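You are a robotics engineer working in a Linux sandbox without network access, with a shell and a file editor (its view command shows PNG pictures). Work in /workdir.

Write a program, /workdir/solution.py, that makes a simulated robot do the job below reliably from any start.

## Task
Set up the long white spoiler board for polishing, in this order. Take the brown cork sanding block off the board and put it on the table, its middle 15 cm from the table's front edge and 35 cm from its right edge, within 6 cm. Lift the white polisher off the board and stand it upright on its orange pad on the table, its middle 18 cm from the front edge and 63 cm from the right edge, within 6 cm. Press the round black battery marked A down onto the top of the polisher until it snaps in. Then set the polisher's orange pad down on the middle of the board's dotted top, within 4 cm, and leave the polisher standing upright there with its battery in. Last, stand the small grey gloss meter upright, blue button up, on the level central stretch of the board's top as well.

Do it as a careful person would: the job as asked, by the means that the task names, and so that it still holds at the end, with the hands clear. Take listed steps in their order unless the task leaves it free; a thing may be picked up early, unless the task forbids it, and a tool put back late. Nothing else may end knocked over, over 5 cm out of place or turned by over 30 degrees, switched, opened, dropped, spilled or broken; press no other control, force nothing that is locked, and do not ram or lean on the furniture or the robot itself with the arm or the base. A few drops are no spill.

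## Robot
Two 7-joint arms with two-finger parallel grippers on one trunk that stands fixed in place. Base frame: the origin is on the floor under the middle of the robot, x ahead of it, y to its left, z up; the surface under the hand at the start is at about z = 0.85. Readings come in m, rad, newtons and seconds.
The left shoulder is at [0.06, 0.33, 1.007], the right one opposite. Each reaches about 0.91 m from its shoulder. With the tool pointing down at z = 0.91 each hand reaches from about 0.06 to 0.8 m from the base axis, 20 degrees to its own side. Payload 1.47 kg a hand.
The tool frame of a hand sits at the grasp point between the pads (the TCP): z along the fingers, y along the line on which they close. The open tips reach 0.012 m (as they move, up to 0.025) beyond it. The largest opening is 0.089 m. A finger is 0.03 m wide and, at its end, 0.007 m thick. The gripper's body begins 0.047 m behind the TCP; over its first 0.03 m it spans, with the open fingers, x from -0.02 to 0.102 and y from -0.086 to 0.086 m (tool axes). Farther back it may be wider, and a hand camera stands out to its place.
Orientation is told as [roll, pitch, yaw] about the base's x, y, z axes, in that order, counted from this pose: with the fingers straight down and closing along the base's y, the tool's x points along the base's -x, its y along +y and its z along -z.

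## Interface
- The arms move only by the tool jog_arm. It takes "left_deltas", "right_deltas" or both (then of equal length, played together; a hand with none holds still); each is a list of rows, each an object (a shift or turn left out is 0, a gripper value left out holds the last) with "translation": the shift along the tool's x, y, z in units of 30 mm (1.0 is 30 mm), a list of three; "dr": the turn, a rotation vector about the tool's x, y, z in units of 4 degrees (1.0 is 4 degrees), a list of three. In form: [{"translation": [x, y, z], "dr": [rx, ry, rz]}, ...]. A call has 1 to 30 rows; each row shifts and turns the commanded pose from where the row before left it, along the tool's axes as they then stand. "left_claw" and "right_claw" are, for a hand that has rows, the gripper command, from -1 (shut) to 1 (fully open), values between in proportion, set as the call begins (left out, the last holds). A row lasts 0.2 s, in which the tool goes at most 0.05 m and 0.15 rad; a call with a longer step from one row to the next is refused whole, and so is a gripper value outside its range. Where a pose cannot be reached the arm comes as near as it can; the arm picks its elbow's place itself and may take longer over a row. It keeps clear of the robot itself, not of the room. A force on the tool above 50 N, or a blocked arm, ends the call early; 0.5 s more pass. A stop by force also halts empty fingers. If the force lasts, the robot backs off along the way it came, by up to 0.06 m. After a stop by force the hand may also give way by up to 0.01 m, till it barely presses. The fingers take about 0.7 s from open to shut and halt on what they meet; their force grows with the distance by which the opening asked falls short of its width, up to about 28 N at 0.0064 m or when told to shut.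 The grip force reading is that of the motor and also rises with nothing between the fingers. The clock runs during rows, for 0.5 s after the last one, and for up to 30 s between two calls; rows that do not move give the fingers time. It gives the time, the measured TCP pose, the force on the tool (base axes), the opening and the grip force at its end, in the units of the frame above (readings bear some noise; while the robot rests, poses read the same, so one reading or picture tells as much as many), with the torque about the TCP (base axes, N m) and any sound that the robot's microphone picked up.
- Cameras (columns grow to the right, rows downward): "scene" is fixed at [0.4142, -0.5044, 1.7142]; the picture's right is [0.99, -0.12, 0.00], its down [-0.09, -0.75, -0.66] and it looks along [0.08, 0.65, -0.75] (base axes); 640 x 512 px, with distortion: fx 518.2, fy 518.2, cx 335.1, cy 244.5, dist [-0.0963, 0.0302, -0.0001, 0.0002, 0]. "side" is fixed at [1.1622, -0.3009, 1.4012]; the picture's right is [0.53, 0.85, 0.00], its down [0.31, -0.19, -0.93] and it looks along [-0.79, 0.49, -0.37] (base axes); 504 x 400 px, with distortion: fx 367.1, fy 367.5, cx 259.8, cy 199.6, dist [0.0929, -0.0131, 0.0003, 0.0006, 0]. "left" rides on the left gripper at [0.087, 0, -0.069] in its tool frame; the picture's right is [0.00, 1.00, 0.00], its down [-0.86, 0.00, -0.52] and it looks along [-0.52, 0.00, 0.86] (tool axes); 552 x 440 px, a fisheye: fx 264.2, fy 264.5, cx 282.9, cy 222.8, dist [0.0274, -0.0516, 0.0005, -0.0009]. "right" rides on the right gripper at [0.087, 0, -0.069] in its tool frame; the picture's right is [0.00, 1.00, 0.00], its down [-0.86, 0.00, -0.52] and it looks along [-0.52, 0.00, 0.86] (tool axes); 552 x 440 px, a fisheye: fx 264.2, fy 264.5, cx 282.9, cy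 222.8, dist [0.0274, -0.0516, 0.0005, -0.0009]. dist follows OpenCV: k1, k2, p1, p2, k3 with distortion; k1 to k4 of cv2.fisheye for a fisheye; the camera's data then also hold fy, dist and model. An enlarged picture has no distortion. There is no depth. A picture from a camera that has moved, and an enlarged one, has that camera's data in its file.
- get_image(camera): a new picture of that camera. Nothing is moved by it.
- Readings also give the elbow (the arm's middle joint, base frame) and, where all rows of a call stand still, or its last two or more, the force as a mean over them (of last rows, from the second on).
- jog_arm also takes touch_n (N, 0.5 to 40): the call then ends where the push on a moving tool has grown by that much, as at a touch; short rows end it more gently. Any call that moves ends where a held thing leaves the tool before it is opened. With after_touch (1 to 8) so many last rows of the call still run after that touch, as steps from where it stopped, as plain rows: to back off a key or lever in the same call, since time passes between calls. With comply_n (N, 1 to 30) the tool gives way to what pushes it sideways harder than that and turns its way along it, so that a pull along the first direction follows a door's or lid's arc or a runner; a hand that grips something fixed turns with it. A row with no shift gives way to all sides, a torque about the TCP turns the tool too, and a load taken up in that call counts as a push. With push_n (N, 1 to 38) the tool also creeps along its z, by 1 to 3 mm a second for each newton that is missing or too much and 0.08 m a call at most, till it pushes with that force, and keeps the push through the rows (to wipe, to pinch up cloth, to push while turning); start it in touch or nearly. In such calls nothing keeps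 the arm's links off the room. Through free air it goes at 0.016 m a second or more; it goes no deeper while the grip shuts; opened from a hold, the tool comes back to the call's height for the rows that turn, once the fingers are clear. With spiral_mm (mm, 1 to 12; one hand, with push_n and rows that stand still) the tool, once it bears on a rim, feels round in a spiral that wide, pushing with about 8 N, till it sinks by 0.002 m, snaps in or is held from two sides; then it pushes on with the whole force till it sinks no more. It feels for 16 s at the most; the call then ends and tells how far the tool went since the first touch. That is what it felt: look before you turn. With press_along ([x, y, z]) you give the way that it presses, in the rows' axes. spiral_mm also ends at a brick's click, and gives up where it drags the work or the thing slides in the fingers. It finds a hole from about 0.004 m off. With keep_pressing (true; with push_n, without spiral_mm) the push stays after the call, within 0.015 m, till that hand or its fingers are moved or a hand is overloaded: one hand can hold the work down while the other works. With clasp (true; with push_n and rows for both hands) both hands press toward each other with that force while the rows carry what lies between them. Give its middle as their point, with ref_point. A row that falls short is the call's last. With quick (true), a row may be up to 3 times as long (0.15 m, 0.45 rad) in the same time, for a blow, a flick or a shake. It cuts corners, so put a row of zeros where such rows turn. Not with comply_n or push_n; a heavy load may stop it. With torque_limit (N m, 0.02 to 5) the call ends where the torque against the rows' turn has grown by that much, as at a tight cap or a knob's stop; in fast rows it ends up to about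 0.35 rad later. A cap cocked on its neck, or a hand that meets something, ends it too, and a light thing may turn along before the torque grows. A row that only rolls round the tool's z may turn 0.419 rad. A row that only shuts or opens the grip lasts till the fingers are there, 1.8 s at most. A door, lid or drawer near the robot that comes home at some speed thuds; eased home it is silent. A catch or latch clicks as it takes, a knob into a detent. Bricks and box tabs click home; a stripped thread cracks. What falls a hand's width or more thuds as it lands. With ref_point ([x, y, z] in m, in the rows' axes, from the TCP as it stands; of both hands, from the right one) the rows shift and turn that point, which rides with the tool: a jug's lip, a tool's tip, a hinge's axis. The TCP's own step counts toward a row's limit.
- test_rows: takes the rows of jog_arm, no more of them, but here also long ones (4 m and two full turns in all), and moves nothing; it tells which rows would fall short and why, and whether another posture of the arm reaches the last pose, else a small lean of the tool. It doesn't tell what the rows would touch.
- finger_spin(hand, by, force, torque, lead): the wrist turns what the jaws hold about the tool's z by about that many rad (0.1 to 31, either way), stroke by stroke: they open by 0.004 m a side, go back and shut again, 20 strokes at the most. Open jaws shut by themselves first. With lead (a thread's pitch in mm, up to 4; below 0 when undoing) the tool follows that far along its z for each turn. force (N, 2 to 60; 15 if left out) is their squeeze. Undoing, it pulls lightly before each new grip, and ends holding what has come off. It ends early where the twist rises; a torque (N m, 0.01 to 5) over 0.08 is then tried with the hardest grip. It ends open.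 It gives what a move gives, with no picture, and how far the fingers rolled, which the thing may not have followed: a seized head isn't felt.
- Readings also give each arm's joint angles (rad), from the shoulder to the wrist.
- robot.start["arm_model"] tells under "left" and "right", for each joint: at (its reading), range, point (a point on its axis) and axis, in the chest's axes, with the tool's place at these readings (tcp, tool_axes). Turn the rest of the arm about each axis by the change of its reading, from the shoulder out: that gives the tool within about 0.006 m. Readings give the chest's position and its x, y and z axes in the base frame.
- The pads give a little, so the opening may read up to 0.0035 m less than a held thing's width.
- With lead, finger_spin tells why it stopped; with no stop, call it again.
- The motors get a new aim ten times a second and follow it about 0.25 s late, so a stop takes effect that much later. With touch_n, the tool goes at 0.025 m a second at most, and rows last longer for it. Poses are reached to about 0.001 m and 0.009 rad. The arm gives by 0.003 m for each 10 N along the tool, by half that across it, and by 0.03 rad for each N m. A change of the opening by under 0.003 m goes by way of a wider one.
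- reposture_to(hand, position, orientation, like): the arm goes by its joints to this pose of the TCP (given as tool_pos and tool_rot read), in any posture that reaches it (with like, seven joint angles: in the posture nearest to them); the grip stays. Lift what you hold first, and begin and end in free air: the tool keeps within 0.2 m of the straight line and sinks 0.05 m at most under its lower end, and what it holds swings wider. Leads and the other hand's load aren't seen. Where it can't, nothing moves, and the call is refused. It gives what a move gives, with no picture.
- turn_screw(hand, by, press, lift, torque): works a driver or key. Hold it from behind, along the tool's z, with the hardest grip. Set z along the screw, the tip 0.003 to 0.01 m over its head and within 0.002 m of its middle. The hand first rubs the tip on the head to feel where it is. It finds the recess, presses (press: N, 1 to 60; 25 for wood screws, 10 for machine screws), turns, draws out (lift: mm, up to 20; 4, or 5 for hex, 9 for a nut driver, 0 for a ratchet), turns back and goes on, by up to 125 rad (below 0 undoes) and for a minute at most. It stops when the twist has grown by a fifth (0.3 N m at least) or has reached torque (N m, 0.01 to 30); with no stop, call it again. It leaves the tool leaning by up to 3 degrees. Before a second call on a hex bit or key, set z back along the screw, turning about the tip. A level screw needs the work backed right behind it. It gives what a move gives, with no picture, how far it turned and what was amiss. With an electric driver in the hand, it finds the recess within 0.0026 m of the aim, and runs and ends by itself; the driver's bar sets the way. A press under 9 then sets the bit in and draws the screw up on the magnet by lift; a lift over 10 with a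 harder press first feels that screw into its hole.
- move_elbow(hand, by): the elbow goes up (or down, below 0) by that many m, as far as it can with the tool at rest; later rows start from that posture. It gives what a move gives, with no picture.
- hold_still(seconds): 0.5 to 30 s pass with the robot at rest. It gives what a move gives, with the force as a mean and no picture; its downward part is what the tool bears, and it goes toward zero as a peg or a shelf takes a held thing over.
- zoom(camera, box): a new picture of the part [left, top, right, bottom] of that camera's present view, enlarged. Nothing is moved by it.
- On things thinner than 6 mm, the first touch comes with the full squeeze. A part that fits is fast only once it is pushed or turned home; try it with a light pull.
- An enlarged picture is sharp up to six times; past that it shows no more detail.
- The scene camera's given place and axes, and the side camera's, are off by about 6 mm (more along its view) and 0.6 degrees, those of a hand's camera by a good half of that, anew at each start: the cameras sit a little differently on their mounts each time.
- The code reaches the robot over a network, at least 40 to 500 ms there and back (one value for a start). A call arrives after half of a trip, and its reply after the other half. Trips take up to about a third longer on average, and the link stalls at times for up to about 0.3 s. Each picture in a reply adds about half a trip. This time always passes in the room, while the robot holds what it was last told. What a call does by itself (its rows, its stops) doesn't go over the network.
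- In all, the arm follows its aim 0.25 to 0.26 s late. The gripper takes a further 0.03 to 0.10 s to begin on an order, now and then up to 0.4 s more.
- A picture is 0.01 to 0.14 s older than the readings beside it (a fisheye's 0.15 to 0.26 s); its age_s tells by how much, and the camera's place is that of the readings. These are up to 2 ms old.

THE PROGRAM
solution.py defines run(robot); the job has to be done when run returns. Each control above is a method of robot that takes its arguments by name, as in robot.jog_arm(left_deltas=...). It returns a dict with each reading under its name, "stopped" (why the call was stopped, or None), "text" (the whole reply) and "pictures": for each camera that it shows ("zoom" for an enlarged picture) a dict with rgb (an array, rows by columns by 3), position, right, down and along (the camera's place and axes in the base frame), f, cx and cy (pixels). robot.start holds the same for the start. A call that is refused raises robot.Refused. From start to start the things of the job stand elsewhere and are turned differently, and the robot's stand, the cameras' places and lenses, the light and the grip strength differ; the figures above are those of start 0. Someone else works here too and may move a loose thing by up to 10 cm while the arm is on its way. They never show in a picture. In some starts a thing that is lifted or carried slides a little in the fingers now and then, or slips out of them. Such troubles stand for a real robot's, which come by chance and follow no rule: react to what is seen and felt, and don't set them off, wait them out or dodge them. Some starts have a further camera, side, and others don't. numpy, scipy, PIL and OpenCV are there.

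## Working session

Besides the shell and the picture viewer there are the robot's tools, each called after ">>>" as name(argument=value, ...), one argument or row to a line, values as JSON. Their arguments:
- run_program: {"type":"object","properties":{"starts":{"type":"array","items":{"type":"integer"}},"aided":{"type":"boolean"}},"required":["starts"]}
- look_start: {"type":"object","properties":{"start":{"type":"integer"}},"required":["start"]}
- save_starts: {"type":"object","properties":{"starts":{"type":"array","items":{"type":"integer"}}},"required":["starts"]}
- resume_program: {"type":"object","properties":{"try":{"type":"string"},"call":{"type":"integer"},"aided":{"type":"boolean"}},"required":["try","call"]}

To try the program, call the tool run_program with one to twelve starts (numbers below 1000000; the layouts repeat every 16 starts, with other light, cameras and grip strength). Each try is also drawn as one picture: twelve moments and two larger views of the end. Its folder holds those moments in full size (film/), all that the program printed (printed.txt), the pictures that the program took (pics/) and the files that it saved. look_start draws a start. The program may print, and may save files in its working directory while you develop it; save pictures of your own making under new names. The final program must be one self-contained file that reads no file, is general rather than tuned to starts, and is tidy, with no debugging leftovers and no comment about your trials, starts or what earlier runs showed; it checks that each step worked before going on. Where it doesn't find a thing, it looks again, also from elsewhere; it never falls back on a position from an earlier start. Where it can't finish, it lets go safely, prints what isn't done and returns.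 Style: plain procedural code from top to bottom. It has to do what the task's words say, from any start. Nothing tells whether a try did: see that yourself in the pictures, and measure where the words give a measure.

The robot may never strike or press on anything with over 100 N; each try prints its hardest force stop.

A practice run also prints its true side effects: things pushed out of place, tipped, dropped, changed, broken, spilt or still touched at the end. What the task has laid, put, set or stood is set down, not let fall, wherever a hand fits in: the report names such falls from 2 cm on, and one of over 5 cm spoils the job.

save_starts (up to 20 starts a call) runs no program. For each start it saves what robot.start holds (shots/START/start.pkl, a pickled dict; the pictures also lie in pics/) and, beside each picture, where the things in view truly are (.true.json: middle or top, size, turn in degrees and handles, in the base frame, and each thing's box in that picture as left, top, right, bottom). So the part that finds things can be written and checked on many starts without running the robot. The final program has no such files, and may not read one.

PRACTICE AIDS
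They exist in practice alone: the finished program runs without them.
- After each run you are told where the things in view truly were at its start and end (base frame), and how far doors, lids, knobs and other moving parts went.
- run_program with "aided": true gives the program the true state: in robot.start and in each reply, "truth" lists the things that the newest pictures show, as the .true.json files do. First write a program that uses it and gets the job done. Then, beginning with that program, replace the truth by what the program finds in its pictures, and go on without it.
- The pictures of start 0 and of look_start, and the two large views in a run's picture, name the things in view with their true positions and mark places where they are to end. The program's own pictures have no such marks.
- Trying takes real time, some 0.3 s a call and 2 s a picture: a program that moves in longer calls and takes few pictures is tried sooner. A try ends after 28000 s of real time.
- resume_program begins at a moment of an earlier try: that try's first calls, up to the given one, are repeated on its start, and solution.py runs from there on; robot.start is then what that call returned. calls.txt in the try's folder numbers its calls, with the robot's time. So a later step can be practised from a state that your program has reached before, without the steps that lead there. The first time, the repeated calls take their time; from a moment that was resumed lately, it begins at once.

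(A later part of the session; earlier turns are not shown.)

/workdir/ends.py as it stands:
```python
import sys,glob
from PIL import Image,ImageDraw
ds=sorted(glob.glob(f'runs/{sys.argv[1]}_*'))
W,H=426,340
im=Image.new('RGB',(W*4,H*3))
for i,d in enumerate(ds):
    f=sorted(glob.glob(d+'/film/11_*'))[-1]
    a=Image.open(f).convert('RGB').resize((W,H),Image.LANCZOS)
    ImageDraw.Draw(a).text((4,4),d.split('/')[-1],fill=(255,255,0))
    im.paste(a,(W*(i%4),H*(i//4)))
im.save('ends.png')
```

View /workdir/ends.png

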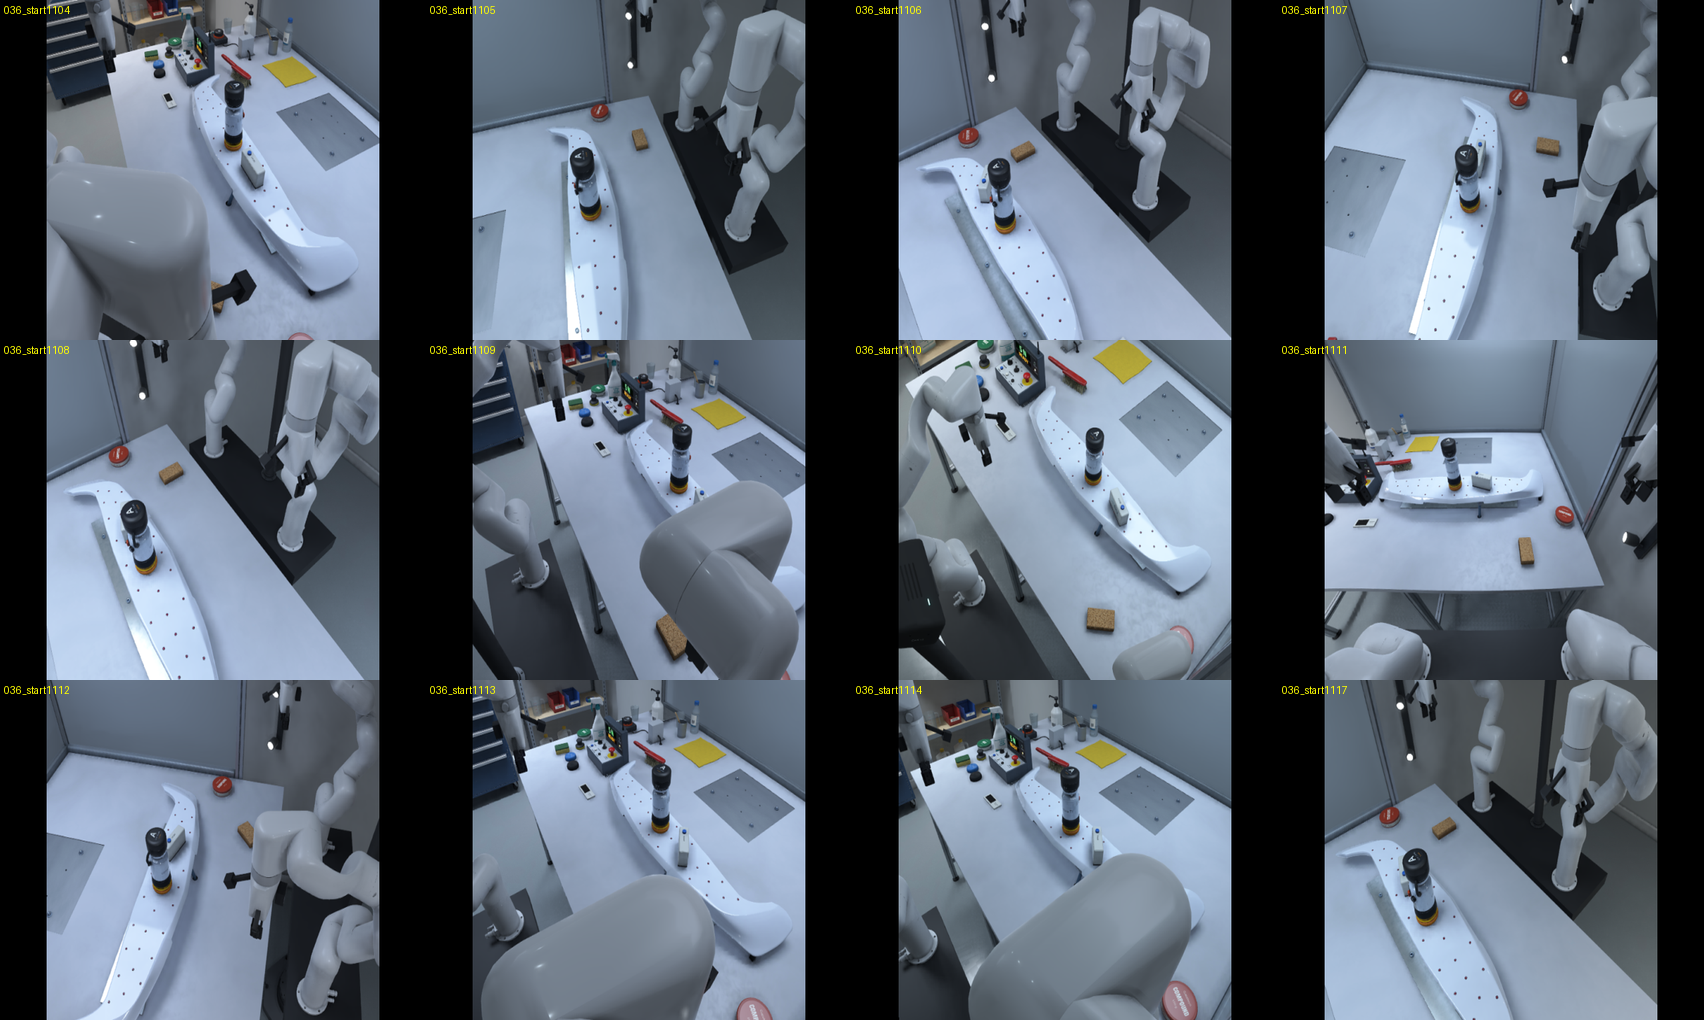

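>>> run_program(
  starts=[1115,1116,1118,1119,2000,2001,2002,2003,2011,2012,2014,2015],
)

```text
start 1115: the program ran to its end; ended at 469 s after 158 calls; force stops 0; side effects: none; picture: runs/037_start1115/film.png
truly, at the start (base frame, m): sanding block middle [0.719, 0.317, 0.975], turned -154.0 degrees; front table strip top [0.44, 0.48, 0.85], turned -90.0 degrees; rotary polisher middle [0.73, 0.061, 1.077], turned -121.0 degrees; spoiler top top [0.755, 0.24, 0.96], turned -90.0 degrees; gloss meter middle [0.492, -0.034, 0.883], turned -11.0 degrees; read button middle [0.519, -0.039, 0.919], slid to -0.0 (shut 0.0, open 0.003)
truly, at the end (base frame, m): sanding block middle [0.457, -0.155, 0.865], turned 179.0 degrees; front table strip top [0.44, 0.48, 0.85], turned -90.0 degrees; rotary polisher middle [0.756, 0.246, 1.076], turned -103.0 degrees; spoiler top top [0.755, 0.24, 0.96], turned -90.0 degrees; gloss meter middle [0.753, 0.081, 0.993], turned 50.0 degrees
truly, parts that move: read button slides from 0 (shut) to 3 (open) mm: -0 at the start, -0 to -0 on the way, -0 at the end; speed dial turns from 0 (shut) to 100 (open) degrees: 50 at the start, 50 to 50 on the way, 50 at the end; polisher switch slides from 0 (shut) to 10 (open) mm: -0 at the start, -0 to -0 on the way, -0 at the end; yellow backing plate turns from 0 (shut) to 360 (open) degrees: 0 at the start, 0 to 0.4 on the way, 0.3 at the end
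The board is set up for polishing.

start 1116: the program ran to its end; ended at 460 s after 166 calls; force stops 0; side effects: none; picture: runs/037_start1116/film.png
truly, at the start (base frame, m): sanding block middle [0.683, 0.247, 0.975], turned -22.0 degrees; front table strip top [0.39, 0.48, 0.85], turned -90.0 degrees; rotary polisher middle [0.68, 0.061, 1.077], turned -121.0 degrees; spoiler top top [0.705, 0.24, 0.96], turned -90.0 degrees; gloss meter middle [0.527, -0.071, 0.883], turned 107.0 degrees; read button middle [0.519, -0.044, 0.919], slid to -0.0 (shut 0.0, open 0.003); battery pack middle [0.42, 0.32, 0.865], turned -90.0 degrees; speed dial middle [0.715, 0.059, 1.078], turned to 50.0 degrees (shut 0.0, open 100.0); polisher switch middle [0.71, 0.034, 1.078], slid to -0.0 (shut 0.0, open 0.01)
truly, at the end (base frame, m): sanding block middle [0.41, -0.15, 0.865], turned -44.0 degrees; front table strip top [0.39, 0.48, 0.85], turned -90.0 degrees; rotary polisher middle [0.702, 0.246, 1.076], turned -106.0 degrees; spoiler top top [0.705, 0.24, 0.96], turned -90.0 degrees; gloss meter middle [0.706, 0.079, 0.993], turned 71.0 degrees; battery pack middle [0.698, 0.239, 1.172], turned -91.0 degrees
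truly, parts that move: read button slides from 0 (shut) to 3 (open) mm: -0 at the start, -0 to -0 on the way, -0 at the end; speed dial turns from 0 (shut) to 100 (open) degrees: 50 at the start, 50 to 50 on the way, 50 at the end; polisher switch slides from 0 (shut) to 10 (open) mm: -0 at the start, -0 to -0 on the way, -0 at the end; yellow backing plate turns from 0 (shut) to 360 (open) degrees: 0 at the start, 0 to 0.4 on the way, 0.1 at the end
The board is set up for polishing.

start 1118: the program ran to its end; ended at 479 s after 158 calls; force stops 0; side effects: none; picture: runs/037_start1118/film.png
truly, at the start (base frame, m): sanding block middle [0.661, 0.264, 0.975], turned -98.0 degrees; front table strip top [0.39, 0.43, 0.85], turned -90.0 degrees; rotary polisher middle [0.68, 0.011, 1.077], turned -121.0 degrees; spoiler top top [0.705, 0.19, 0.96], turned -90.0 degrees; gloss meter middle [0.487, -0.312, 0.883], turned -26.0 degrees; polisher switch middle [0.71, -0.016, 1.078], slid to -0.0 (shut 0.0, open 0.01)
truly, at the end (base frame, m): sanding block middle [0.407, -0.206, 0.865], turned -135.0 degrees; front table strip top [0.39, 0.43, 0.85], turned -90.0 degrees; rotary polisher middle [0.706, 0.196, 1.076], turned -101.0 degrees; spoiler top top [0.705, 0.19, 0.96], turned -90.0 degrees; gloss meter middle [0.702, 0.031, 0.993], turned -110.0 degrees
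truly, parts that move: polisher switch slides from 0 (shut) to 10 (open) mm: -0 at the start, -0 to -0 on the way, -0 at the end; read button slides from 0 (shut) to 3 (open) mm: -0 at the start, -0 to -0 on the way, -0 at the end; speed dial turns from 0 (shut) to 100 (open) degrees: 50 at the start, 50 to 50 on the way, 50 at the end; yellow backing plate turns from 0 (shut) to 360 (open) degrees: 0 at the start, 0 to 1 on the way, 1 at the end
The board is set up for polishing.

start 1119: the program ran to its end; ended at 516 s after 178 calls; force stops 0; side effects: none; picture: runs/037_start1119/film.png
truly, at the start (base frame, m): sanding block middle [0.654, 0.405, 0.975], turned 133.0 degrees; front table strip top [0.34, 0.48, 0.85], turned -90.0 degrees; rotary polisher middle [0.63, 0.061, 1.077], turned -121.0 degrees; spoiler top top [0.655, 0.24, 0.96], turned -90.0 degrees; gloss meter middle [0.468, -0.234, 0.883], turned -98.0 degrees; yellow backing plate middle [0.626, 0.054, 0.985], turned to 0.0 degrees (shut 0.0, open 360.0); orange polishing pad middle [0.627, 0.054, 0.97], turned -90.0 degrees; read button middle [0.464, -0.262, 0.919], slid to -0.0 (shut 0.0, open 0.003)
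truly, at the end (base frame, m): sanding block middle [0.362, -0.152, 0.865], turned 90.0 degrees; front table strip top [0.34, 0.48, 0.85], turned -90.0 degrees; rotary polisher middle [0.659, 0.246, 1.076], turned -105.0 degrees; spoiler top top [0.655, 0.24, 0.96], turned -90.0 degrees; gloss meter middle [0.655, 0.081, 0.993], turned -110.0 degrees; battery pack middle [0.656, 0.239, 1.172], turned -92.0 degrees; tin lid middle [0.545, -0.41, 0.877], turned -115.0 degrees
truly, parts that move: yellow backing plate turns from 0 (shut) to 360 (open) degrees: 0 at the start, 0 to 0.8 on the way, 0.4 at the end; read button slides from 0 (shut) to 3 (open) mm: -0 at the start, -0 to -0 on the way, -0 at the end; polisher switch slides from 0 (shut) to 10 (open) mm: -0 at the start, -0 to -0 on the way, -0 at the end; speed dial turns from 0 (shut) to 100 (open) degrees: 50 at the start, 50 to 50 on the way, 50 at the end
The block is not in the fingers; looking for it again.
The board is set up for polishing.

start 2000: the program ran to its end; ended at 483 s after 169 calls; force stops 0; side effects: none; picture: runs/037_start2000/film.png
truly, at the start (base frame, m): sanding block middle [0.665, 0.26, 0.975], turned -49.0 degrees; front table strip top [0.39, 0.43, 0.85], turned -90.0 degrees; rotary polisher middle [0.68, 0.011, 1.077], turned -121.0 degrees; spoiler top top [0.705, 0.19, 0.96], turned -90.0 degrees; gloss meter middle [0.465, -0.032, 0.883], turned -18.0 degrees; read button middle [0.492, -0.041, 0.919], slid to -0.0 (shut 0.0, open 0.003); battery pack middle [0.42, 0.27, 0.865], turned -90.0 degrees
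truly, at the end (base frame, m): sanding block middle [0.41, -0.201, 0.865], turned -46.0 degrees; front table strip top [0.39, 0.43, 0.85], turned -90.0 degrees; rotary polisher middle [0.705, 0.197, 1.076], turned -104.0 degrees; spoiler top top [0.705, 0.19, 0.96], turned -90.0 degrees; gloss meter middle [0.701, 0.031, 0.993], turned 90.0 degrees
truly, parts that move: read button slides from 0 (shut) to 3 (open) mm: -0 at the start, -0 to -0 on the way, -0 at the end; speed dial turns from 0 (shut) to 100 (open) degrees: 50 at the start, 50 to 50 on the way, 50 at the end; polisher switch slides from 0 (shut) to 10 (open) mm: -0 at the start, -0 to -0 on the way, -0 at the end; yellow backing plate turns from 0 (shut) to 360 (open) degrees: 0 at the start, 0 to 1.6 on the way, 1.6 at the end
The board is set up for polishing.

start 2001: the program ran to its end; ended at 464 s after 156 calls; force stops 0; side effects: none; picture: runs/037_start2001/film.png
truly, at the start (base frame, m): sanding block middle [0.67, 0.364, 0.975], turned 23.0 degrees; front table strip top [0.39, 0.48, 0.85], turned -90.0 degrees; rotary polisher middle [0.68, 0.061, 1.077], turned -121.0 degrees; spoiler top top [0.705, 0.24, 0.96], turned -90.0 degrees; gloss meter middle [0.527, -0.187, 0.883], turned 77.0 degrees; read button middle [0.533, -0.16, 0.919], slid to -0.0 (shut 0.0, open 0.003)
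truly, at the end (base frame, m): sanding block middle [0.409, -0.152, 0.865], turned 45.0 degrees; front table strip top [0.39, 0.48, 0.85], turned -90.0 degrees; rotary polisher middle [0.707, 0.248, 1.076], turned -105.0 degrees; spoiler top top [0.705, 0.24, 0.96], turned -90.0 degrees; gloss meter middle [0.703, 0.081, 0.993], turned 70.0 degrees; battery pack middle [0.704, 0.241, 1.172], turned -91.0 degrees
truly, parts that move: read button slides from 0 (shut) to 3 (open) mm: -0 at the start, -0 to -0 on the way, -0 at the end; speed dial turns from 0 (shut) to 100 (open) degrees: 50 at the start, 50 to 50 on the way, 50 at the end; polisher switch slides from 0 (shut) to 10 (open) mm: -0 at the start, -0 to -0 on the way, -0 at the end; yellow backing plate turns from 0 (shut) to 360 (open) degrees: 0 at the start, 0 to 0.8 on the way, 0.8 at the end
The board is set up for polishing.

start 2002: the program ran to its end; ended at 466 s after 154 calls; force stops 0; side effects: none; picture: runs/037_start2002/film.png
truly, at the start (base frame, m): sanding block middle [0.769, 0.374, 0.975], turned 175.0 degrees; front table strip top [0.44, 0.48, 0.85], turned -90.0 degrees; rotary polisher middle [0.73, 0.061, 1.077], turned -121.0 degrees; spoiler top top [0.755, 0.24, 0.96], turned -90.0 degrees; gloss meter middle [0.632, -0.032, 0.883], turned 27.0 degrees; battery pack middle [0.47, 0.32, 0.865], turned -90.0 degrees
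truly, at the end (base frame, m): sanding block middle [0.46, -0.154, 0.865], turned 180.0 degrees; front table strip top [0.44, 0.48, 0.85], turned -90.0 degrees; rotary polisher middle [0.756, 0.245, 1.076], turned -110.0 degrees; spoiler top top [0.755, 0.24, 0.96], turned -90.0 degrees; gloss meter middle [0.743, 0.06, 0.993], turned 50.0 degrees
truly, parts that move: speed dial turns from 0 (shut) to 100 (open) degrees: 50 at the start, 50 to 50 on the way, 50 at the end; polisher switch slides from 0 (shut) to 10 (open) mm: -0 at the start, -0 to -0 on the way, -0 at the end; yellow backing plate turns from 0 (shut) to 360 (open) degrees: 0 at the start, 0 to 1.1 on the way, 0.5 at the end; read button slides from 0 (shut) to 3 (open) mm: -0 at the start, -0 to -0 on the way, -0 at the end
The board is set up for polishing.

start 2003: the program ran to its end; ended at 467 s after 165 calls; force stops 0; side effects: none; picture: runs/037_start2003/film.png
truly, at the start (base frame, m): sanding block middle [0.682, 0.37, 0.975], turned -48.0 degrees; front table strip top [0.34, 0.48, 0.85], turned -90.0 degrees; rotary polisher middle [0.63, 0.061, 1.077], turned -121.0 degrees; spoiler top top [0.655, 0.24, 0.96], turned -90.0 degrees; gloss meter middle [0.431, -0.257, 0.883], turned 10.0 degrees; polisher switch middle [0.661, 0.034, 1.078], slid to -0.0 (shut 0.0, open 0.01); battery pack middle [0.37, 0.32, 0.865], turned -90.0 degrees; read button middle [0.458, -0.252, 0.919], slid to -0.0 (shut 0.0, open 0.003); speed dial middle [0.665, 0.059, 1.078], turned to 50.0 degrees (shut 0.0, open 100.0); yellow backing plate middle [0.626, 0.054, 0.985], turned to 0.0 degrees (shut 0.0, open 360.0)
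truly, at the end (base frame, m): sanding block middle [0.364, -0.148, 0.865], turned 0.0 degrees; front table strip top [0.34, 0.48, 0.85], turned -90.0 degrees; rotary polisher middle [0.652, 0.243, 1.076], turned -102.0 degrees; spoiler top top [0.655, 0.24, 0.96], turned -90.0 degrees; gloss meter middle [0.656, 0.079, 0.993], turned -90.0 degrees; battery pack middle [0.649, 0.236, 1.172], turned -91.0 degrees; tin lid middle [0.545, -0.41, 0.877], turned -115.0 degrees
truly, parts that move: polisher switch slides from 0 (shut) to 10 (open) mm: -0 at the start, -0 to -0 on the way, -0 at the end; read button slides from 0 (shut) to 3 (open) mm: -0 at the start, -0 to -0 on the way, -0 at the end; speed dial turns from 0 (shut) to 100 (open) degrees: 50 at the start, 50 to 50 on the way, 50 at the end; yellow backing plate turns from 0 (shut) to 360 (open) degrees: 0 at the start, 0 to 0.4 on the way, 0.4 at the end
The board is set up for polishing.

start 2011: the program ran to its end; ended at 459 s after 159 calls; force stops 0; side effects: none; picture: runs/037_start2011/film.png
truly, at the start (base frame, m): sanding block middle [0.719, 0.317, 0.975], turned -154.0 degrees; front table strip top [0.44, 0.48, 0.85], turned -90.0 degrees; rotary polisher middle [0.73, 0.061, 1.077], turned -121.0 degrees; spoiler top top [0.755, 0.24, 0.96], turned -90.0 degrees; gloss meter middle [0.492, -0.034, 0.883], turned -11.0 degrees; read button middle [0.519, -0.039, 0.919], slid to -0.0 (shut 0.0, open 0.003)
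truly, at the end (base frame, m): sanding block middle [0.456, -0.155, 0.865], turned 179.0 degrees; front table strip top [0.44, 0.48, 0.85], turned -90.0 degrees; rotary polisher middle [0.756, 0.243, 1.076], turned -102.0 degrees; spoiler top top [0.755, 0.24, 0.96], turned -90.0 degrees; gloss meter middle [0.754, 0.078, 0.993], turned 49.0 degrees
truly, parts that move: read button slides from 0 (shut) to 3 (open) mm: -0 at the start, -0 to -0 on the way, -0 at the end; speed dial turns from 0 (shut) to 100 (open) degrees: 50 at the start, 50 to 50 on the way, 50 at the end; polisher switch slides from 0 (shut) to 10 (open) mm: -0 at the start, -0 to -0 on the way, -0 at the end; yellow backing plate turns from 0 (shut) to 360 (open) degrees: 0 at the start, 0 to 1 on the way, 1 at the end
The board is set up for polishing.

start 2012: the program ran to its end; ended at 482 s after 161 calls; force stops 0; side effects: none; picture: runs/037_start2012/film.png
truly, at the start (base frame, m): sanding block middle [0.683, 0.247, 0.975], turned -22.0 degrees; front table strip top [0.39, 0.48, 0.85], turned -90.0 degrees; rotary polisher middle [0.68, 0.061, 1.077], turned -121.0 degrees; spoiler top top [0.705, 0.24, 0.96], turned -90.0 degrees; gloss meter middle [0.527, -0.071, 0.883], turned 107.0 degrees; read button middle [0.519, -0.044, 0.919], slid to -0.0 (shut 0.0, open 0.003); battery pack middle [0.42, 0.32, 0.865], turned -90.0 degrees
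truly, at the end (base frame, m): sanding block middle [0.408, -0.151, 0.865], turned -1.0 degrees; front table strip top [0.39, 0.48, 0.85], turned -90.0 degrees; rotary polisher middle [0.703, 0.244, 1.076], turned -103.0 degrees; gloss meter middle [0.702, 0.081, 0.993], turned 70.0 degrees; battery pack middle [0.7, 0.237, 1.172], turned -90.0 degrees
truly, parts that move: read button slides from 0 (shut) to 3 (open) mm: -0 at the start, -0 to -0 on the way, -0 at the end; speed dial turns from 0 (shut) to 100 (open) degrees: 50 at the start, 50 to 50 on the way, 50 at the end; yellow backing plate turns from 0 (shut) to 360 (open) degrees: 0 at the start, -0.5 to 0 on the way, -0.1 at the end; polisher switch slides from 0 (shut) to 10 (open) mm: -0 at the start, -0 to -0 on the way, -0 at the end
The board is set up for polishing.

start 2014: the program ran to its end; ended at 479 s after 156 calls; force stops 0; side effects: none; picture: runs/037_start2014/film.png
truly, at the start (base frame, m): sanding block middle [0.661, 0.264, 0.975], turned -98.0 degrees; front table strip top [0.39, 0.43, 0.85], turned -90.0 degrees; rotary polisher middle [0.68, 0.011, 1.077], turned -121.0 degrees; spoiler top top [0.705, 0.19, 0.96], turned -90.0 degrees; gloss meter middle [0.487, -0.312, 0.883], turned -26.0 degrees
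truly, at the end (base frame, m): sanding block middle [0.411, -0.2, 0.865], turned -180.0 degrees; front table strip top [0.39, 0.43, 0.85], turned -90.0 degrees; rotary polisher middle [0.704, 0.196, 1.076], turned -103.0 degrees; spoiler top top [0.705, 0.19, 0.96], turned -90.0 degrees; gloss meter middle [0.703, 0.029, 0.993], turned -110.0 degrees
truly, parts that move: read button slides from 0 (shut) to 3 (open) mm: -0 at the start, -0 to -0 on the way, -0 at the end; speed dial turns from 0 (shut) to 100 (open) degrees: 50 at the start, 50 to 50 on the way, 50 at the end; yellow backing plate turns from 0 (shut) to 360 (open) degrees: 0 at the start, 0 to 2 on the way, 1.6 at the end; polisher switch slides from 0 (shut) to 10 (open) mm: -0 at the start, -0 to -0 on the way, -0 at the end
The board is set up for polishing.

start 2015: the program ran to its end; ended at 461 s after 156 calls; force stops 0; side effects: none; picture: runs/037_start2015/film.png
truly, at the start (base frame, m): sanding block middle [0.654, 0.405, 0.975], turned 133.0 degrees; front table strip top [0.34, 0.48, 0.85], turned -90.0 degrees; rotary polisher middle [0.63, 0.061, 1.077], turned -121.0 degrees; spoiler top top [0.655, 0.24, 0.96], turned -90.0 degrees; gloss meter middle [0.468, -0.234, 0.883], turned -98.0 degrees; polisher switch middle [0.661, 0.034, 1.078], slid to -0.0 (shut 0.0, open 0.01); speed dial middle [0.665, 0.059, 1.078], turned to 50.0 degrees (shut 0.0, open 100.0); yellow backing plate middle [0.626, 0.054, 0.985], turned to 0.0 degrees (shut 0.0, open 360.0); orange polishing pad middle [0.627, 0.054, 0.97], turned -90.0 degrees; read button middle [0.464, -0.262, 0.919], slid to -0.0 (shut 0.0, open 0.003); battery pack middle [0.37, 0.32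, 0.865], turned -90.0 degrees
truly, at the end (base frame, m): sanding block middle [0.362, -0.152, 0.865], turned 90.0 degrees; front table strip top [0.34, 0.48, 0.85], turned -90.0 degrees; rotary polisher middle [0.654, 0.246, 1.076], turned -105.0 degrees; spoiler top top [0.655, 0.24, 0.96], turned -90.0 degrees; gloss meter middle [0.653, 0.079, 0.993], turned -110.0 degrees; battery pack middle [0.651, 0.239, 1.172], turned -91.0 degrees; tin lid middle [0.545, -0.41, 0.877], turned -115.0 degrees
truly, parts that move: polisher switch slides from 0 (shut) to 10 (open) mm: -0 at the start, -0 to -0 on the way, -0 at the end; speed dial turns from 0 (shut) to 100 (open) degrees: 50 at the start, 50 to 50 on the way, 50 at the end; yellow backing plate turns from 0 (shut) to 360 (open) degrees: 0 at the start, -0.4 to 0 on the way, -0 at the end; read button slides from 0 (shut) to 3 (open) mm: -0 at the start, -0 to -0 on the way, -0 at the end
The board is set up for polishing.
```

```bash
cd /workdir && python ends.py 037
```

```text
(no output)
```

View /workdir/ends.png

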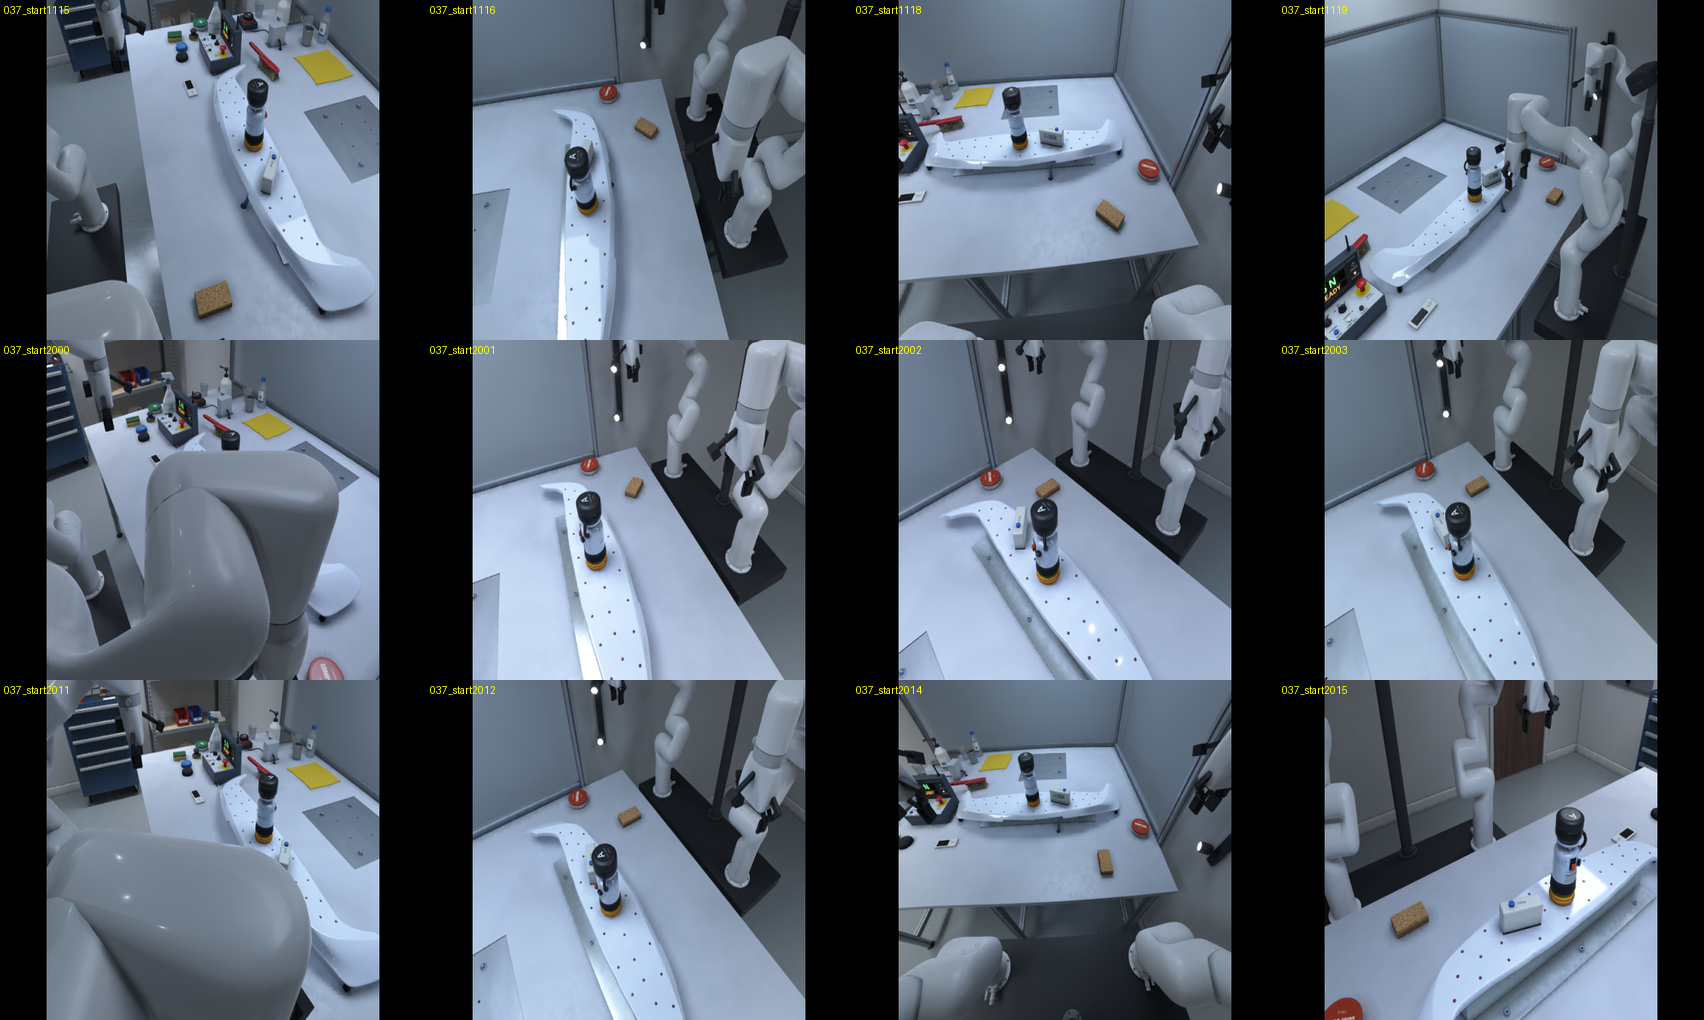

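>>> run_program(
  starts=[1009,30004,30005,30006,30007,30008,30009,30010,30013,51234,77777,912345],
)

```text
start 1009: the program ran to its end; ended at 843 s after 287 calls; force stops 0; side effects: none; picture: runs/038_start1009/film.png
truly, at the start (base frame, m): sanding block middle [0.67, 0.364, 0.975], turned 23.0 degrees; front table strip top [0.39, 0.48, 0.85], turned -90.0 degrees; rotary polisher middle [0.68, 0.061, 1.077], turned -121.0 degrees; spoiler top top [0.705, 0.24, 0.96], turned -90.0 degrees; gloss meter middle [0.527, -0.187, 0.883], turned 77.0 degrees; read button middle [0.533, -0.16, 0.919], slid to -0.0 (shut 0.0, open 0.003)
truly, at the end (base frame, m): sanding block middle [0.409, -0.152, 0.865], turned -90.0 degrees; front table strip top [0.39, 0.48, 0.85], turned -90.0 degrees; rotary polisher middle [0.704, 0.243, 1.076], turned -108.0 degrees; spoiler top top [0.705, 0.24, 0.96], turned -90.0 degrees; gloss meter middle [0.703, 0.078, 0.993], turned 70.0 degrees; battery pack middle [0.7, 0.237, 1.172], turned -96.0 degrees
truly, parts that move: read button slides from 0 (shut) to 3 (open) mm: -0 at the start, -0 to -0 on the way, -0 at the end; speed dial turns from 0 (shut) to 100 (open) degrees: 50 at the start, 50 to 50 on the way, 50 at the end; yellow backing plate turns from 0 (shut) to 360 (open) degrees: 0 at the start, 0 to 0.6 on the way, 0.6 at the end; polisher switch slides from 0 (shut) to 10 (open) mm: -0 at the start, -0 to -0 on the way, -0 at the end
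The meter is not in the fingers; looking for it again.
The meter is not in the fingers; looking for it again.
The board is set up for polishing.

start 30004: the program ran to its end; ended at 575 s after 202 calls; force stops 0; side effects: none; picture: runs/038_start30004/film.png
truly, at the start (base frame, m): sanding block middle [0.736, 0.262, 0.975], turned 51.0 degrees; front table strip top [0.39, 0.43, 0.85], turned -90.0 degrees; rotary polisher middle [0.68, 0.011, 1.077], turned -121.0 degrees; spoiler top top [0.705, 0.19, 0.96], turned -90.0 degrees; gloss meter middle [0.562, -0.025, 0.883], turned -85.0 degrees; read button middle [0.564, -0.053, 0.919], slid to -0.0 (shut 0.0, open 0.003)
truly, at the end (base frame, m): sanding block middle [0.413, -0.199, 0.865], turned -45.0 degrees; front table strip top [0.39, 0.43, 0.85], turned -90.0 degrees; rotary polisher middle [0.703, 0.194, 1.076], turned -103.0 degrees; spoiler top top [0.705, 0.19, 0.96], turned -90.0 degrees; gloss meter middle [0.705, 0.029, 0.993], turned 71.0 degrees
truly, parts that move: read button slides from 0 (shut) to 3 (open) mm: -0 at the start, -0 to -0 on the way, -0 at the end; speed dial turns from 0 (shut) to 100 (open) degrees: 50 at the start, 50 to 50 on the way, 50 at the end; polisher switch slides from 0 (shut) to 10 (open) mm: -0 at the start, -0 to -0 on the way, -0 at the end; yellow backing plate turns from 0 (shut) to 360 (open) degrees: 0 at the start, -0.6 to 0 on the way, -0.6 at the end
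The block is not in the fingers; looking for it again.
The board is set up for polishing.

start 30005: the program ran to its end; ended at 458 s after 166 calls; force stops 0; side effects: none; picture: runs/038_start30005/film.png
truly, at the start (base frame, m): sanding block middle [0.709, 0.199, 0.975], turned -32.0 degrees; front table strip top [0.39, 0.43, 0.85], turned -90.0 degrees; rotary polisher middle [0.68, 0.011, 1.077], turned -121.0 degrees; spoiler top top [0.705, 0.19, 0.96], turned -90.0 degrees; gloss meter middle [0.563, -0.245, 0.883], turned -44.0 degrees; battery pack middle [0.42, 0.27, 0.865], turned -90.0 degrees
truly, at the end (base frame, m): sanding block middle [0.413, -0.199, 0.865], turned -89.0 degrees; front table strip top [0.39, 0.43, 0.85], turned -90.0 degrees; rotary polisher middle [0.703, 0.194, 1.076], turned -104.0 degrees; spoiler top top [0.705, 0.19, 0.96], turned -90.0 degrees; gloss meter middle [0.705, 0.029, 0.993], turned 71.0 degrees
truly, parts that move: read button slides from 0 (shut) to 3 (open) mm: -0 at the start, -0 to -0 on the way, -0 at the end; speed dial turns from 0 (shut) to 100 (open) degrees: 50 at the start, 50 to 50 on the way, 50 at the end; polisher switch slides from 0 (shut) to 10 (open) mm: -0 at the start, -0 to -0 on the way, -0 at the end; yellow backing plate turns from 0 (shut) to 360 (open) degrees: 0 at the start, 0 to 0.9 on the way, 0.9 at the end
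The board is set up for polishing.

start 30006: the program ran to its end; ended at 990 s after 328 calls; force stops 0; side effects: none; picture: runs/038_start30006/film.png
truly, at the start (base frame, m): sanding block middle [0.706, 0.368, 0.975], turned -39.0 degrees; front table strip top [0.39, 0.48, 0.85], turned -90.0 degrees; rotary polisher middle [0.68, 0.061, 1.077], turned -121.0 degrees; spoiler top top [0.705, 0.24, 0.96], turned -90.0 degrees; gloss meter middle [0.634, -0.168, 0.883], turned -80.0 degrees; battery pack middle [0.42, 0.32, 0.865], turned -90.0 degrees; polisher switch middle [0.711, 0.034, 1.078], slid to -0.0 (shut 0.0, open 0.01)
truly, at the end (base frame, m): sanding block middle [0.413, -0.15, 0.865], turned -45.0 degrees; front table strip top [0.39, 0.48, 0.85], turned -90.0 degrees; rotary polisher middle [0.704, 0.245, 1.076], turned -104.0 degrees; spoiler top top [0.705, 0.24, 0.96], turned -90.0 degrees; gloss meter middle [0.705, 0.077, 0.993], turned 70.0 degrees; battery pack middle [0.701, 0.238, 1.172], turned -92.0 degrees
truly, parts that move: polisher switch slides from 0 (shut) to 10 (open) mm: -0 at the start, -0 to -0 on the way, -0 at the end; speed dial turns from 0 (shut) to 100 (open) degrees: 50 at the start, 50 to 50 on the way, 50 at the end; yellow backing plate turns from 0 (shut) to 360 (open) degrees: 0 at the start, 0 to 0.4 on the way, 0.4 at the end; read button slides from 0 (shut) to 3 (open) mm: -0 at the start, -0 to -0 on the way, -0 at the end
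The meter is not in the fingers; looking for it again.
The meter is not in the fingers; looking for it again.
The meter is not in the fingers; looking for it again.
The board is set up for polishing.

start 30007: the program ran to its end; ended at 535 s after 160 calls; force stops 0; side effects: none; picture: runs/038_start30007/film.png
truly, at the start (base frame, m): sanding block middle [0.698, 0.408, 0.975], turned 3.0 degrees; front table strip top [0.39, 0.48, 0.85], turned -90.0 degrees; rotary polisher middle [0.68, 0.061, 1.077], turned -121.0 degrees; spoiler top top [0.705, 0.24, 0.96], turned -90.0 degrees; gloss meter middle [0.383, -0.022, 0.883], turned -26.0 degrees; read button middle [0.408, -0.034, 0.919], slid to -0.0 (shut 0.0, open 0.003)
truly, at the end (base frame, m): sanding block middle [0.412, -0.152, 0.865], turned 0.0 degrees; front table strip top [0.39, 0.48, 0.85], turned -90.0 degrees; rotary polisher middle [0.707, 0.242, 1.076], turned -107.0 degrees; spoiler top top [0.705, 0.24, 0.96], turned -90.0 degrees; gloss meter middle [0.703, 0.079, 0.993], turned 71.0 degrees; battery pack middle [0.703, 0.235, 1.172], turned -91.0 degrees
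truly, parts that move: read button slides from 0 (shut) to 3 (open) mm: -0 at the start, -0 to -0 on the way, -0 at the end; speed dial turns from 0 (shut) to 100 (open) degrees: 50 at the start, 50 to 50 on the way, 50 at the end; yellow backing plate turns from 0 (shut) to 360 (open) degrees: 0 at the start, 0 to 0.5 on the way, 0.5 at the end; polisher switch slides from 0 (shut) to 10 (open) mm: -0 at the start, -0 to -0 on the way, -0 at the end
The board is set up for polishing.

start 30008: the program ran to its end; ended at 570 s after 215 calls; force stops 0; side effects: none; picture: runs/038_start30008/film.png
truly, at the start (base frame, m): sanding block middle [0.724, 0.26, 0.975], turned 157.0 degrees; front table strip top [0.39, 0.43, 0.85], turned -90.0 degrees; rotary polisher middle [0.68, 0.011, 1.077], turned -121.0 degrees; spoiler top top [0.705, 0.19, 0.96], turned -90.0 degrees; gloss meter middle [0.564, -0.281, 0.883], turned 8.0 degrees; battery pack middle [0.42, 0.27, 0.865], turned -90.0 degrees
truly, at the end (base frame, m): sanding block middle [0.411, -0.202, 0.865], turned 135.0 degrees; front table strip top [0.39, 0.43, 0.85], turned -90.0 degrees; rotary polisher middle [0.704, 0.196, 1.076], turned -106.0 degrees; spoiler top top [0.705, 0.19, 0.96], turned -90.0 degrees; gloss meter middle [0.7, 0.031, 0.993], turned 70.0 degrees
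truly, parts that move: read button slides from 0 (shut) to 3 (open) mm: -0 at the start, -0 to -0 on the way, -0 at the end; speed dial turns from 0 (shut) to 100 (open) degrees: 50 at the start, 50 to 50 on the way, 50 at the end; polisher switch slides from 0 (shut) to 10 (open) mm: -0 at the start, -0 to -0 on the way, -0 at the end; yellow backing plate turns from 0 (shut) to 360 (open) degrees: 0 at the start, 0 to 0.7 on the way, 0.7 at the end
The battery is not in the fingers; looking for it again.
The meter is not in the fingers; looking for it again.
The board is set up for polishing.

start 30009: the program ran to its end; ended at 531 s after 183 calls; force stops 0; side effects: none; picture: runs/038_start30009/film.png
truly, at the start (base frame, m): sanding block middle [0.72, 0.184, 0.975], turned 13.0 degrees; front table strip top [0.44, 0.43, 0.85], turned -90.0 degrees; rotary polisher middle [0.73, 0.011, 1.077], turned -121.0 degrees; spoiler top top [0.755, 0.19, 0.96], turned -90.0 degrees; gloss meter middle [0.6, -0.127, 0.883], turned -66.0 degrees
truly, at the end (base frame, m): sanding block middle [0.463, -0.201, 0.865], turned -90.0 degrees; front table strip top [0.44, 0.43, 0.85], turned -90.0 degrees; rotary polisher middle [0.754, 0.195, 1.076], turned -103.0 degrees; spoiler top top [0.755, 0.19, 0.96], turned -90.0 degrees; gloss meter middle [0.758, 0.031, 0.993], turned -110.0 degrees
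truly, parts that move: read button slides from 0 (shut) to 3 (open) mm: -0 at the start, -0 to -0 on the way, -0 at the end; speed dial turns from 0 (shut) to 100 (open) degrees: 50 at the start, 50 to 50 on the way, 50 at the end; yellow backing plate turns from 0 (shut) to 360 (open) degrees: 0 at the start, 0 to 2 on the way, 0.8 at the end; polisher switch slides from 0 (shut) to 10 (open) mm: -0 at the start, -0 to -0 on the way, -0 at the end
The battery is not in the fingers; looking for it again.
The board is set up for polishing.

start 30010: the program ran to its end; ended at 522 s after 160 calls; force stops 0; side effects: none; picture: runs/038_start30010/film.png
truly, at the start (base frame, m): sanding block middle [0.753, 0.282, 0.975], turned 142.0 degrees; front table strip top [0.44, 0.43, 0.85], turned -90.0 degrees; rotary polisher middle [0.73, 0.011, 1.077], turned -121.0 degrees; spoiler top top [0.755, 0.19, 0.96], turned -90.0 degrees; gloss meter middle [0.538, -0.064, 0.883], turned -54.0 degrees; read button middle [0.555, -0.087, 0.919], slid to -0.0 (shut 0.0, open 0.003)
truly, at the end (base frame, m): sanding block middle [0.457, -0.202, 0.865], turned 89.0 degrees; front table strip top [0.44, 0.43, 0.85], turned -90.0 degrees; rotary polisher middle [0.756, 0.198, 1.076], turned -103.0 degrees; spoiler top top [0.755, 0.19, 0.96], turned -90.0 degrees; gloss meter middle [0.754, 0.03, 0.993], turned 50.0 degrees
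truly, parts that move: read button slides from 0 (shut) to 3 (open) mm: -0 at the start, -0 to -0 on the way, -0 at the end; speed dial turns from 0 (shut) to 100 (open) degrees: 50 at the start, 50 to 50 on the way, 50 at the end; yellow backing plate turns from 0 (shut) to 360 (open) degrees: 0 at the start, 0 to 1.1 on the way, 1.1 at the end; polisher switch slides from 0 (shut) to 10 (open) mm: -0 at the start, -0 to -0 on the way, -0 at the end
The board is set up for polishing.

start 30013: the program ran to its end; ended at 538 s after 183 calls; force stops 0; side effects: none; picture: runs/038_start30013/film.png
truly, at the start (base frame, m): sanding block middle [0.738, 0.258, 0.975], turned -96.0 degrees; front table strip top [0.39, 0.43, 0.85], turned -90.0 degrees; rotary polisher middle [0.68, 0.011, 1.077], turned -121.0 degrees; spoiler top top [0.705, 0.19, 0.96], turned -90.0 degrees; gloss meter middle [0.573, -0.126, 0.883], turned 75.0 degrees; read button middle [0.58, -0.099, 0.919], slid to -0.0 (shut 0.0, open 0.003)
truly, at the end (base frame, m): sanding block middle [0.419, -0.201, 0.865], turned -179.0 degrees; front table strip top [0.39, 0.43, 0.85], turned -90.0 degrees; rotary polisher middle [0.702, 0.203, 1.076], turned -102.0 degrees; gloss meter middle [0.703, 0.037, 0.993], turned 71.0 degrees
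truly, parts that move: read button slides from 0 (shut) to 3 (open) mm: -0 at the start, -0 to -0 on the way, -0 at the end; speed dial turns from 0 (shut) to 100 (open) degrees: 50 at the start, 50 to 50 on the way, 50 at the end; yellow backing plate turns from 0 (shut) to 360 (open) degrees: 0 at the start, 0 to 0.7 on the way, 0.5 at the end; polisher switch slides from 0 (shut) to 10 (open) mm: -0 at the start, -0 to -0 on the way, -0 at the end
The battery is not in the fingers; looking for it again.
The board is set up for polishing.

start 51234: the program ran to its end; ended at 519 s after 180 calls; force stops 0; side effects: none; picture: runs/038_start51234/film.png
truly, at the start (base frame, m): sanding block middle [0.769, 0.374, 0.975], turned 175.0 degrees; front table strip top [0.44, 0.48, 0.85], turned -90.0 degrees; rotary polisher middle [0.73, 0.061, 1.077], turned -121.0 degrees; spoiler top top [0.755, 0.24, 0.96], turned -90.0 degrees; gloss meter middle [0.632, -0.032, 0.883], turned 27.0 degrees; battery pack middle [0.47, 0.32, 0.865], turned -90.0 degrees
truly, at the end (base frame, m): sanding block middle [0.46, -0.151, 0.865], turned 180.0 degrees; front table strip top [0.44, 0.48, 0.85], turned -90.0 degrees; rotary polisher middle [0.755, 0.246, 1.076], turned -115.0 degrees; spoiler top top [0.755, 0.24, 0.96], turned -90.0 degrees; gloss meter middle [0.741, 0.061, 0.993], turned 50.0 degrees
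truly, parts that move: speed dial turns from 0 (shut) to 100 (open) degrees: 50 at the start, 50 to 50 on the way, 50 at the end; yellow backing plate turns from 0 (shut) to 360 (open) degrees: 0 at the start, 0 to 0.6 on the way, 0.6 at the end; read button slides from 0 (shut) to 3 (open) mm: -0 at the start, -0 to -0 on the way, -0 at the end; polisher switch slides from 0 (shut) to 10 (open) mm: -0 at the start, -0 to -0 on the way, -0 at the end
The battery is not in the fingers; looking for it again.
The board is set up for polishing.

start 77777: the program ran to its end; ended at 616 s after 225 calls; force stops 0; side effects: none; picture: runs/038_start77777/film.png
truly, at the start (base frame, m): sanding block middle [0.67, 0.364, 0.975], turned 23.0 degrees; front table strip top [0.39, 0.48, 0.85], turned -90.0 degrees; rotary polisher middle [0.68, 0.061, 1.077], turned -121.0 degrees; spoiler top top [0.705, 0.24, 0.96], turned -90.0 degrees; gloss meter middle [0.527, -0.187, 0.883], turned 77.0 degrees; read button middle [0.533, -0.16, 0.919], slid to -0.0 (shut 0.0, open 0.003); speed dial middle [0.715, 0.059, 1.078], turned to 50.0 degrees (shut 0.0, open 100.0); yellow backing plate middle [0.676, 0.054, 0.985], turned to 0.0 degrees (shut 0.0, open 360.0); orange polishing pad middle [0.677, 0.054, 0.97], turned -90.0 degrees
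truly, at the end (base frame, m): sanding block middle [0.408, -0.153, 0.865], turned 44.0 degrees; front table strip top [0.39, 0.48, 0.85], turned -90.0 degrees; rotary polisher middle [0.706, 0.246, 1.076], turned -105.0 degrees; spoiler top top [0.705, 0.24, 0.96], turned -90.0 degrees; gloss meter middle [0.702, 0.08, 0.993], turned 69.0 degrees; battery pack middle [0.703, 0.239, 1.172], turned -91.0 degrees
truly, parts that move: read button slides from 0 (shut) to 3 (open) mm: -0 at the start, -0 to -0 on the way, -0 at the end; speed dial turns from 0 (shut) to 100 (open) degrees: 50 at the start, 50 to 50 on the way, 50 at the end; yellow backing plate turns from 0 (shut) to 360 (open) degrees: 0 at the start, 0 to 0.5 on the way, 0.5 at the end; polisher switch slides from 0 (shut) to 10 (open) mm: -0 at the start, -0 to -0 on the way, -0 at the end
The block is not in the fingers; looking for it again.
The meter is not in the fingers; looking for it again.
The meter is not in the fingers; looking for it again.
The board is set up for polishing.

start 912345: the program ran to its end; ended at 585 s after 194 calls; force stops 0; side effects: none; picture: runs/038_start912345/film.png
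truly, at the start (base frame, m): sanding block middle [0.72, 0.184, 0.975], turned 13.0 degrees; front table strip top [0.44, 0.43, 0.85], turned -90.0 degrees; rotary polisher middle [0.73, 0.011, 1.077], turned -121.0 degrees; spoiler top top [0.755, 0.19, 0.96], turned -90.0 degrees; gloss meter middle [0.6, -0.127, 0.883], turned -66.0 degrees
truly, at the end (base frame, m): sanding block middle [0.458, -0.201, 0.865], turned 0.0 degrees; front table strip top [0.44, 0.43, 0.85], turned -90.0 degrees; rotary polisher middle [0.757, 0.197, 1.077], turned -103.0 degrees; spoiler top top [0.755, 0.19, 0.96], turned -90.0 degrees; gloss meter middle [0.752, 0.032, 0.993], turned 69.0 degrees
truly, parts that move: read button slides from 0 (shut) to 3 (open) mm: -0 at the start, -0 to -0 on the way, -0 at the end; yellow backing plate turns from 0 (shut) to 360 (open) degrees: 0 at the start, 0 to 0.9 on the way, 0.7 at the end; polisher switch slides from 0 (shut) to 10 (open) mm: -0 at the start, -0 to -0 on the way, -0 at the end; speed dial turns from 0 (shut) to 100 (open) degrees: 50 at the start, 50 to 50 on the way, 50 at the end
The battery is not in the fingers; looking for it again.
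The board is set up for polishing.
```

```bash
cd /workdir && python ends.py 038
```

```text
(no output)
```

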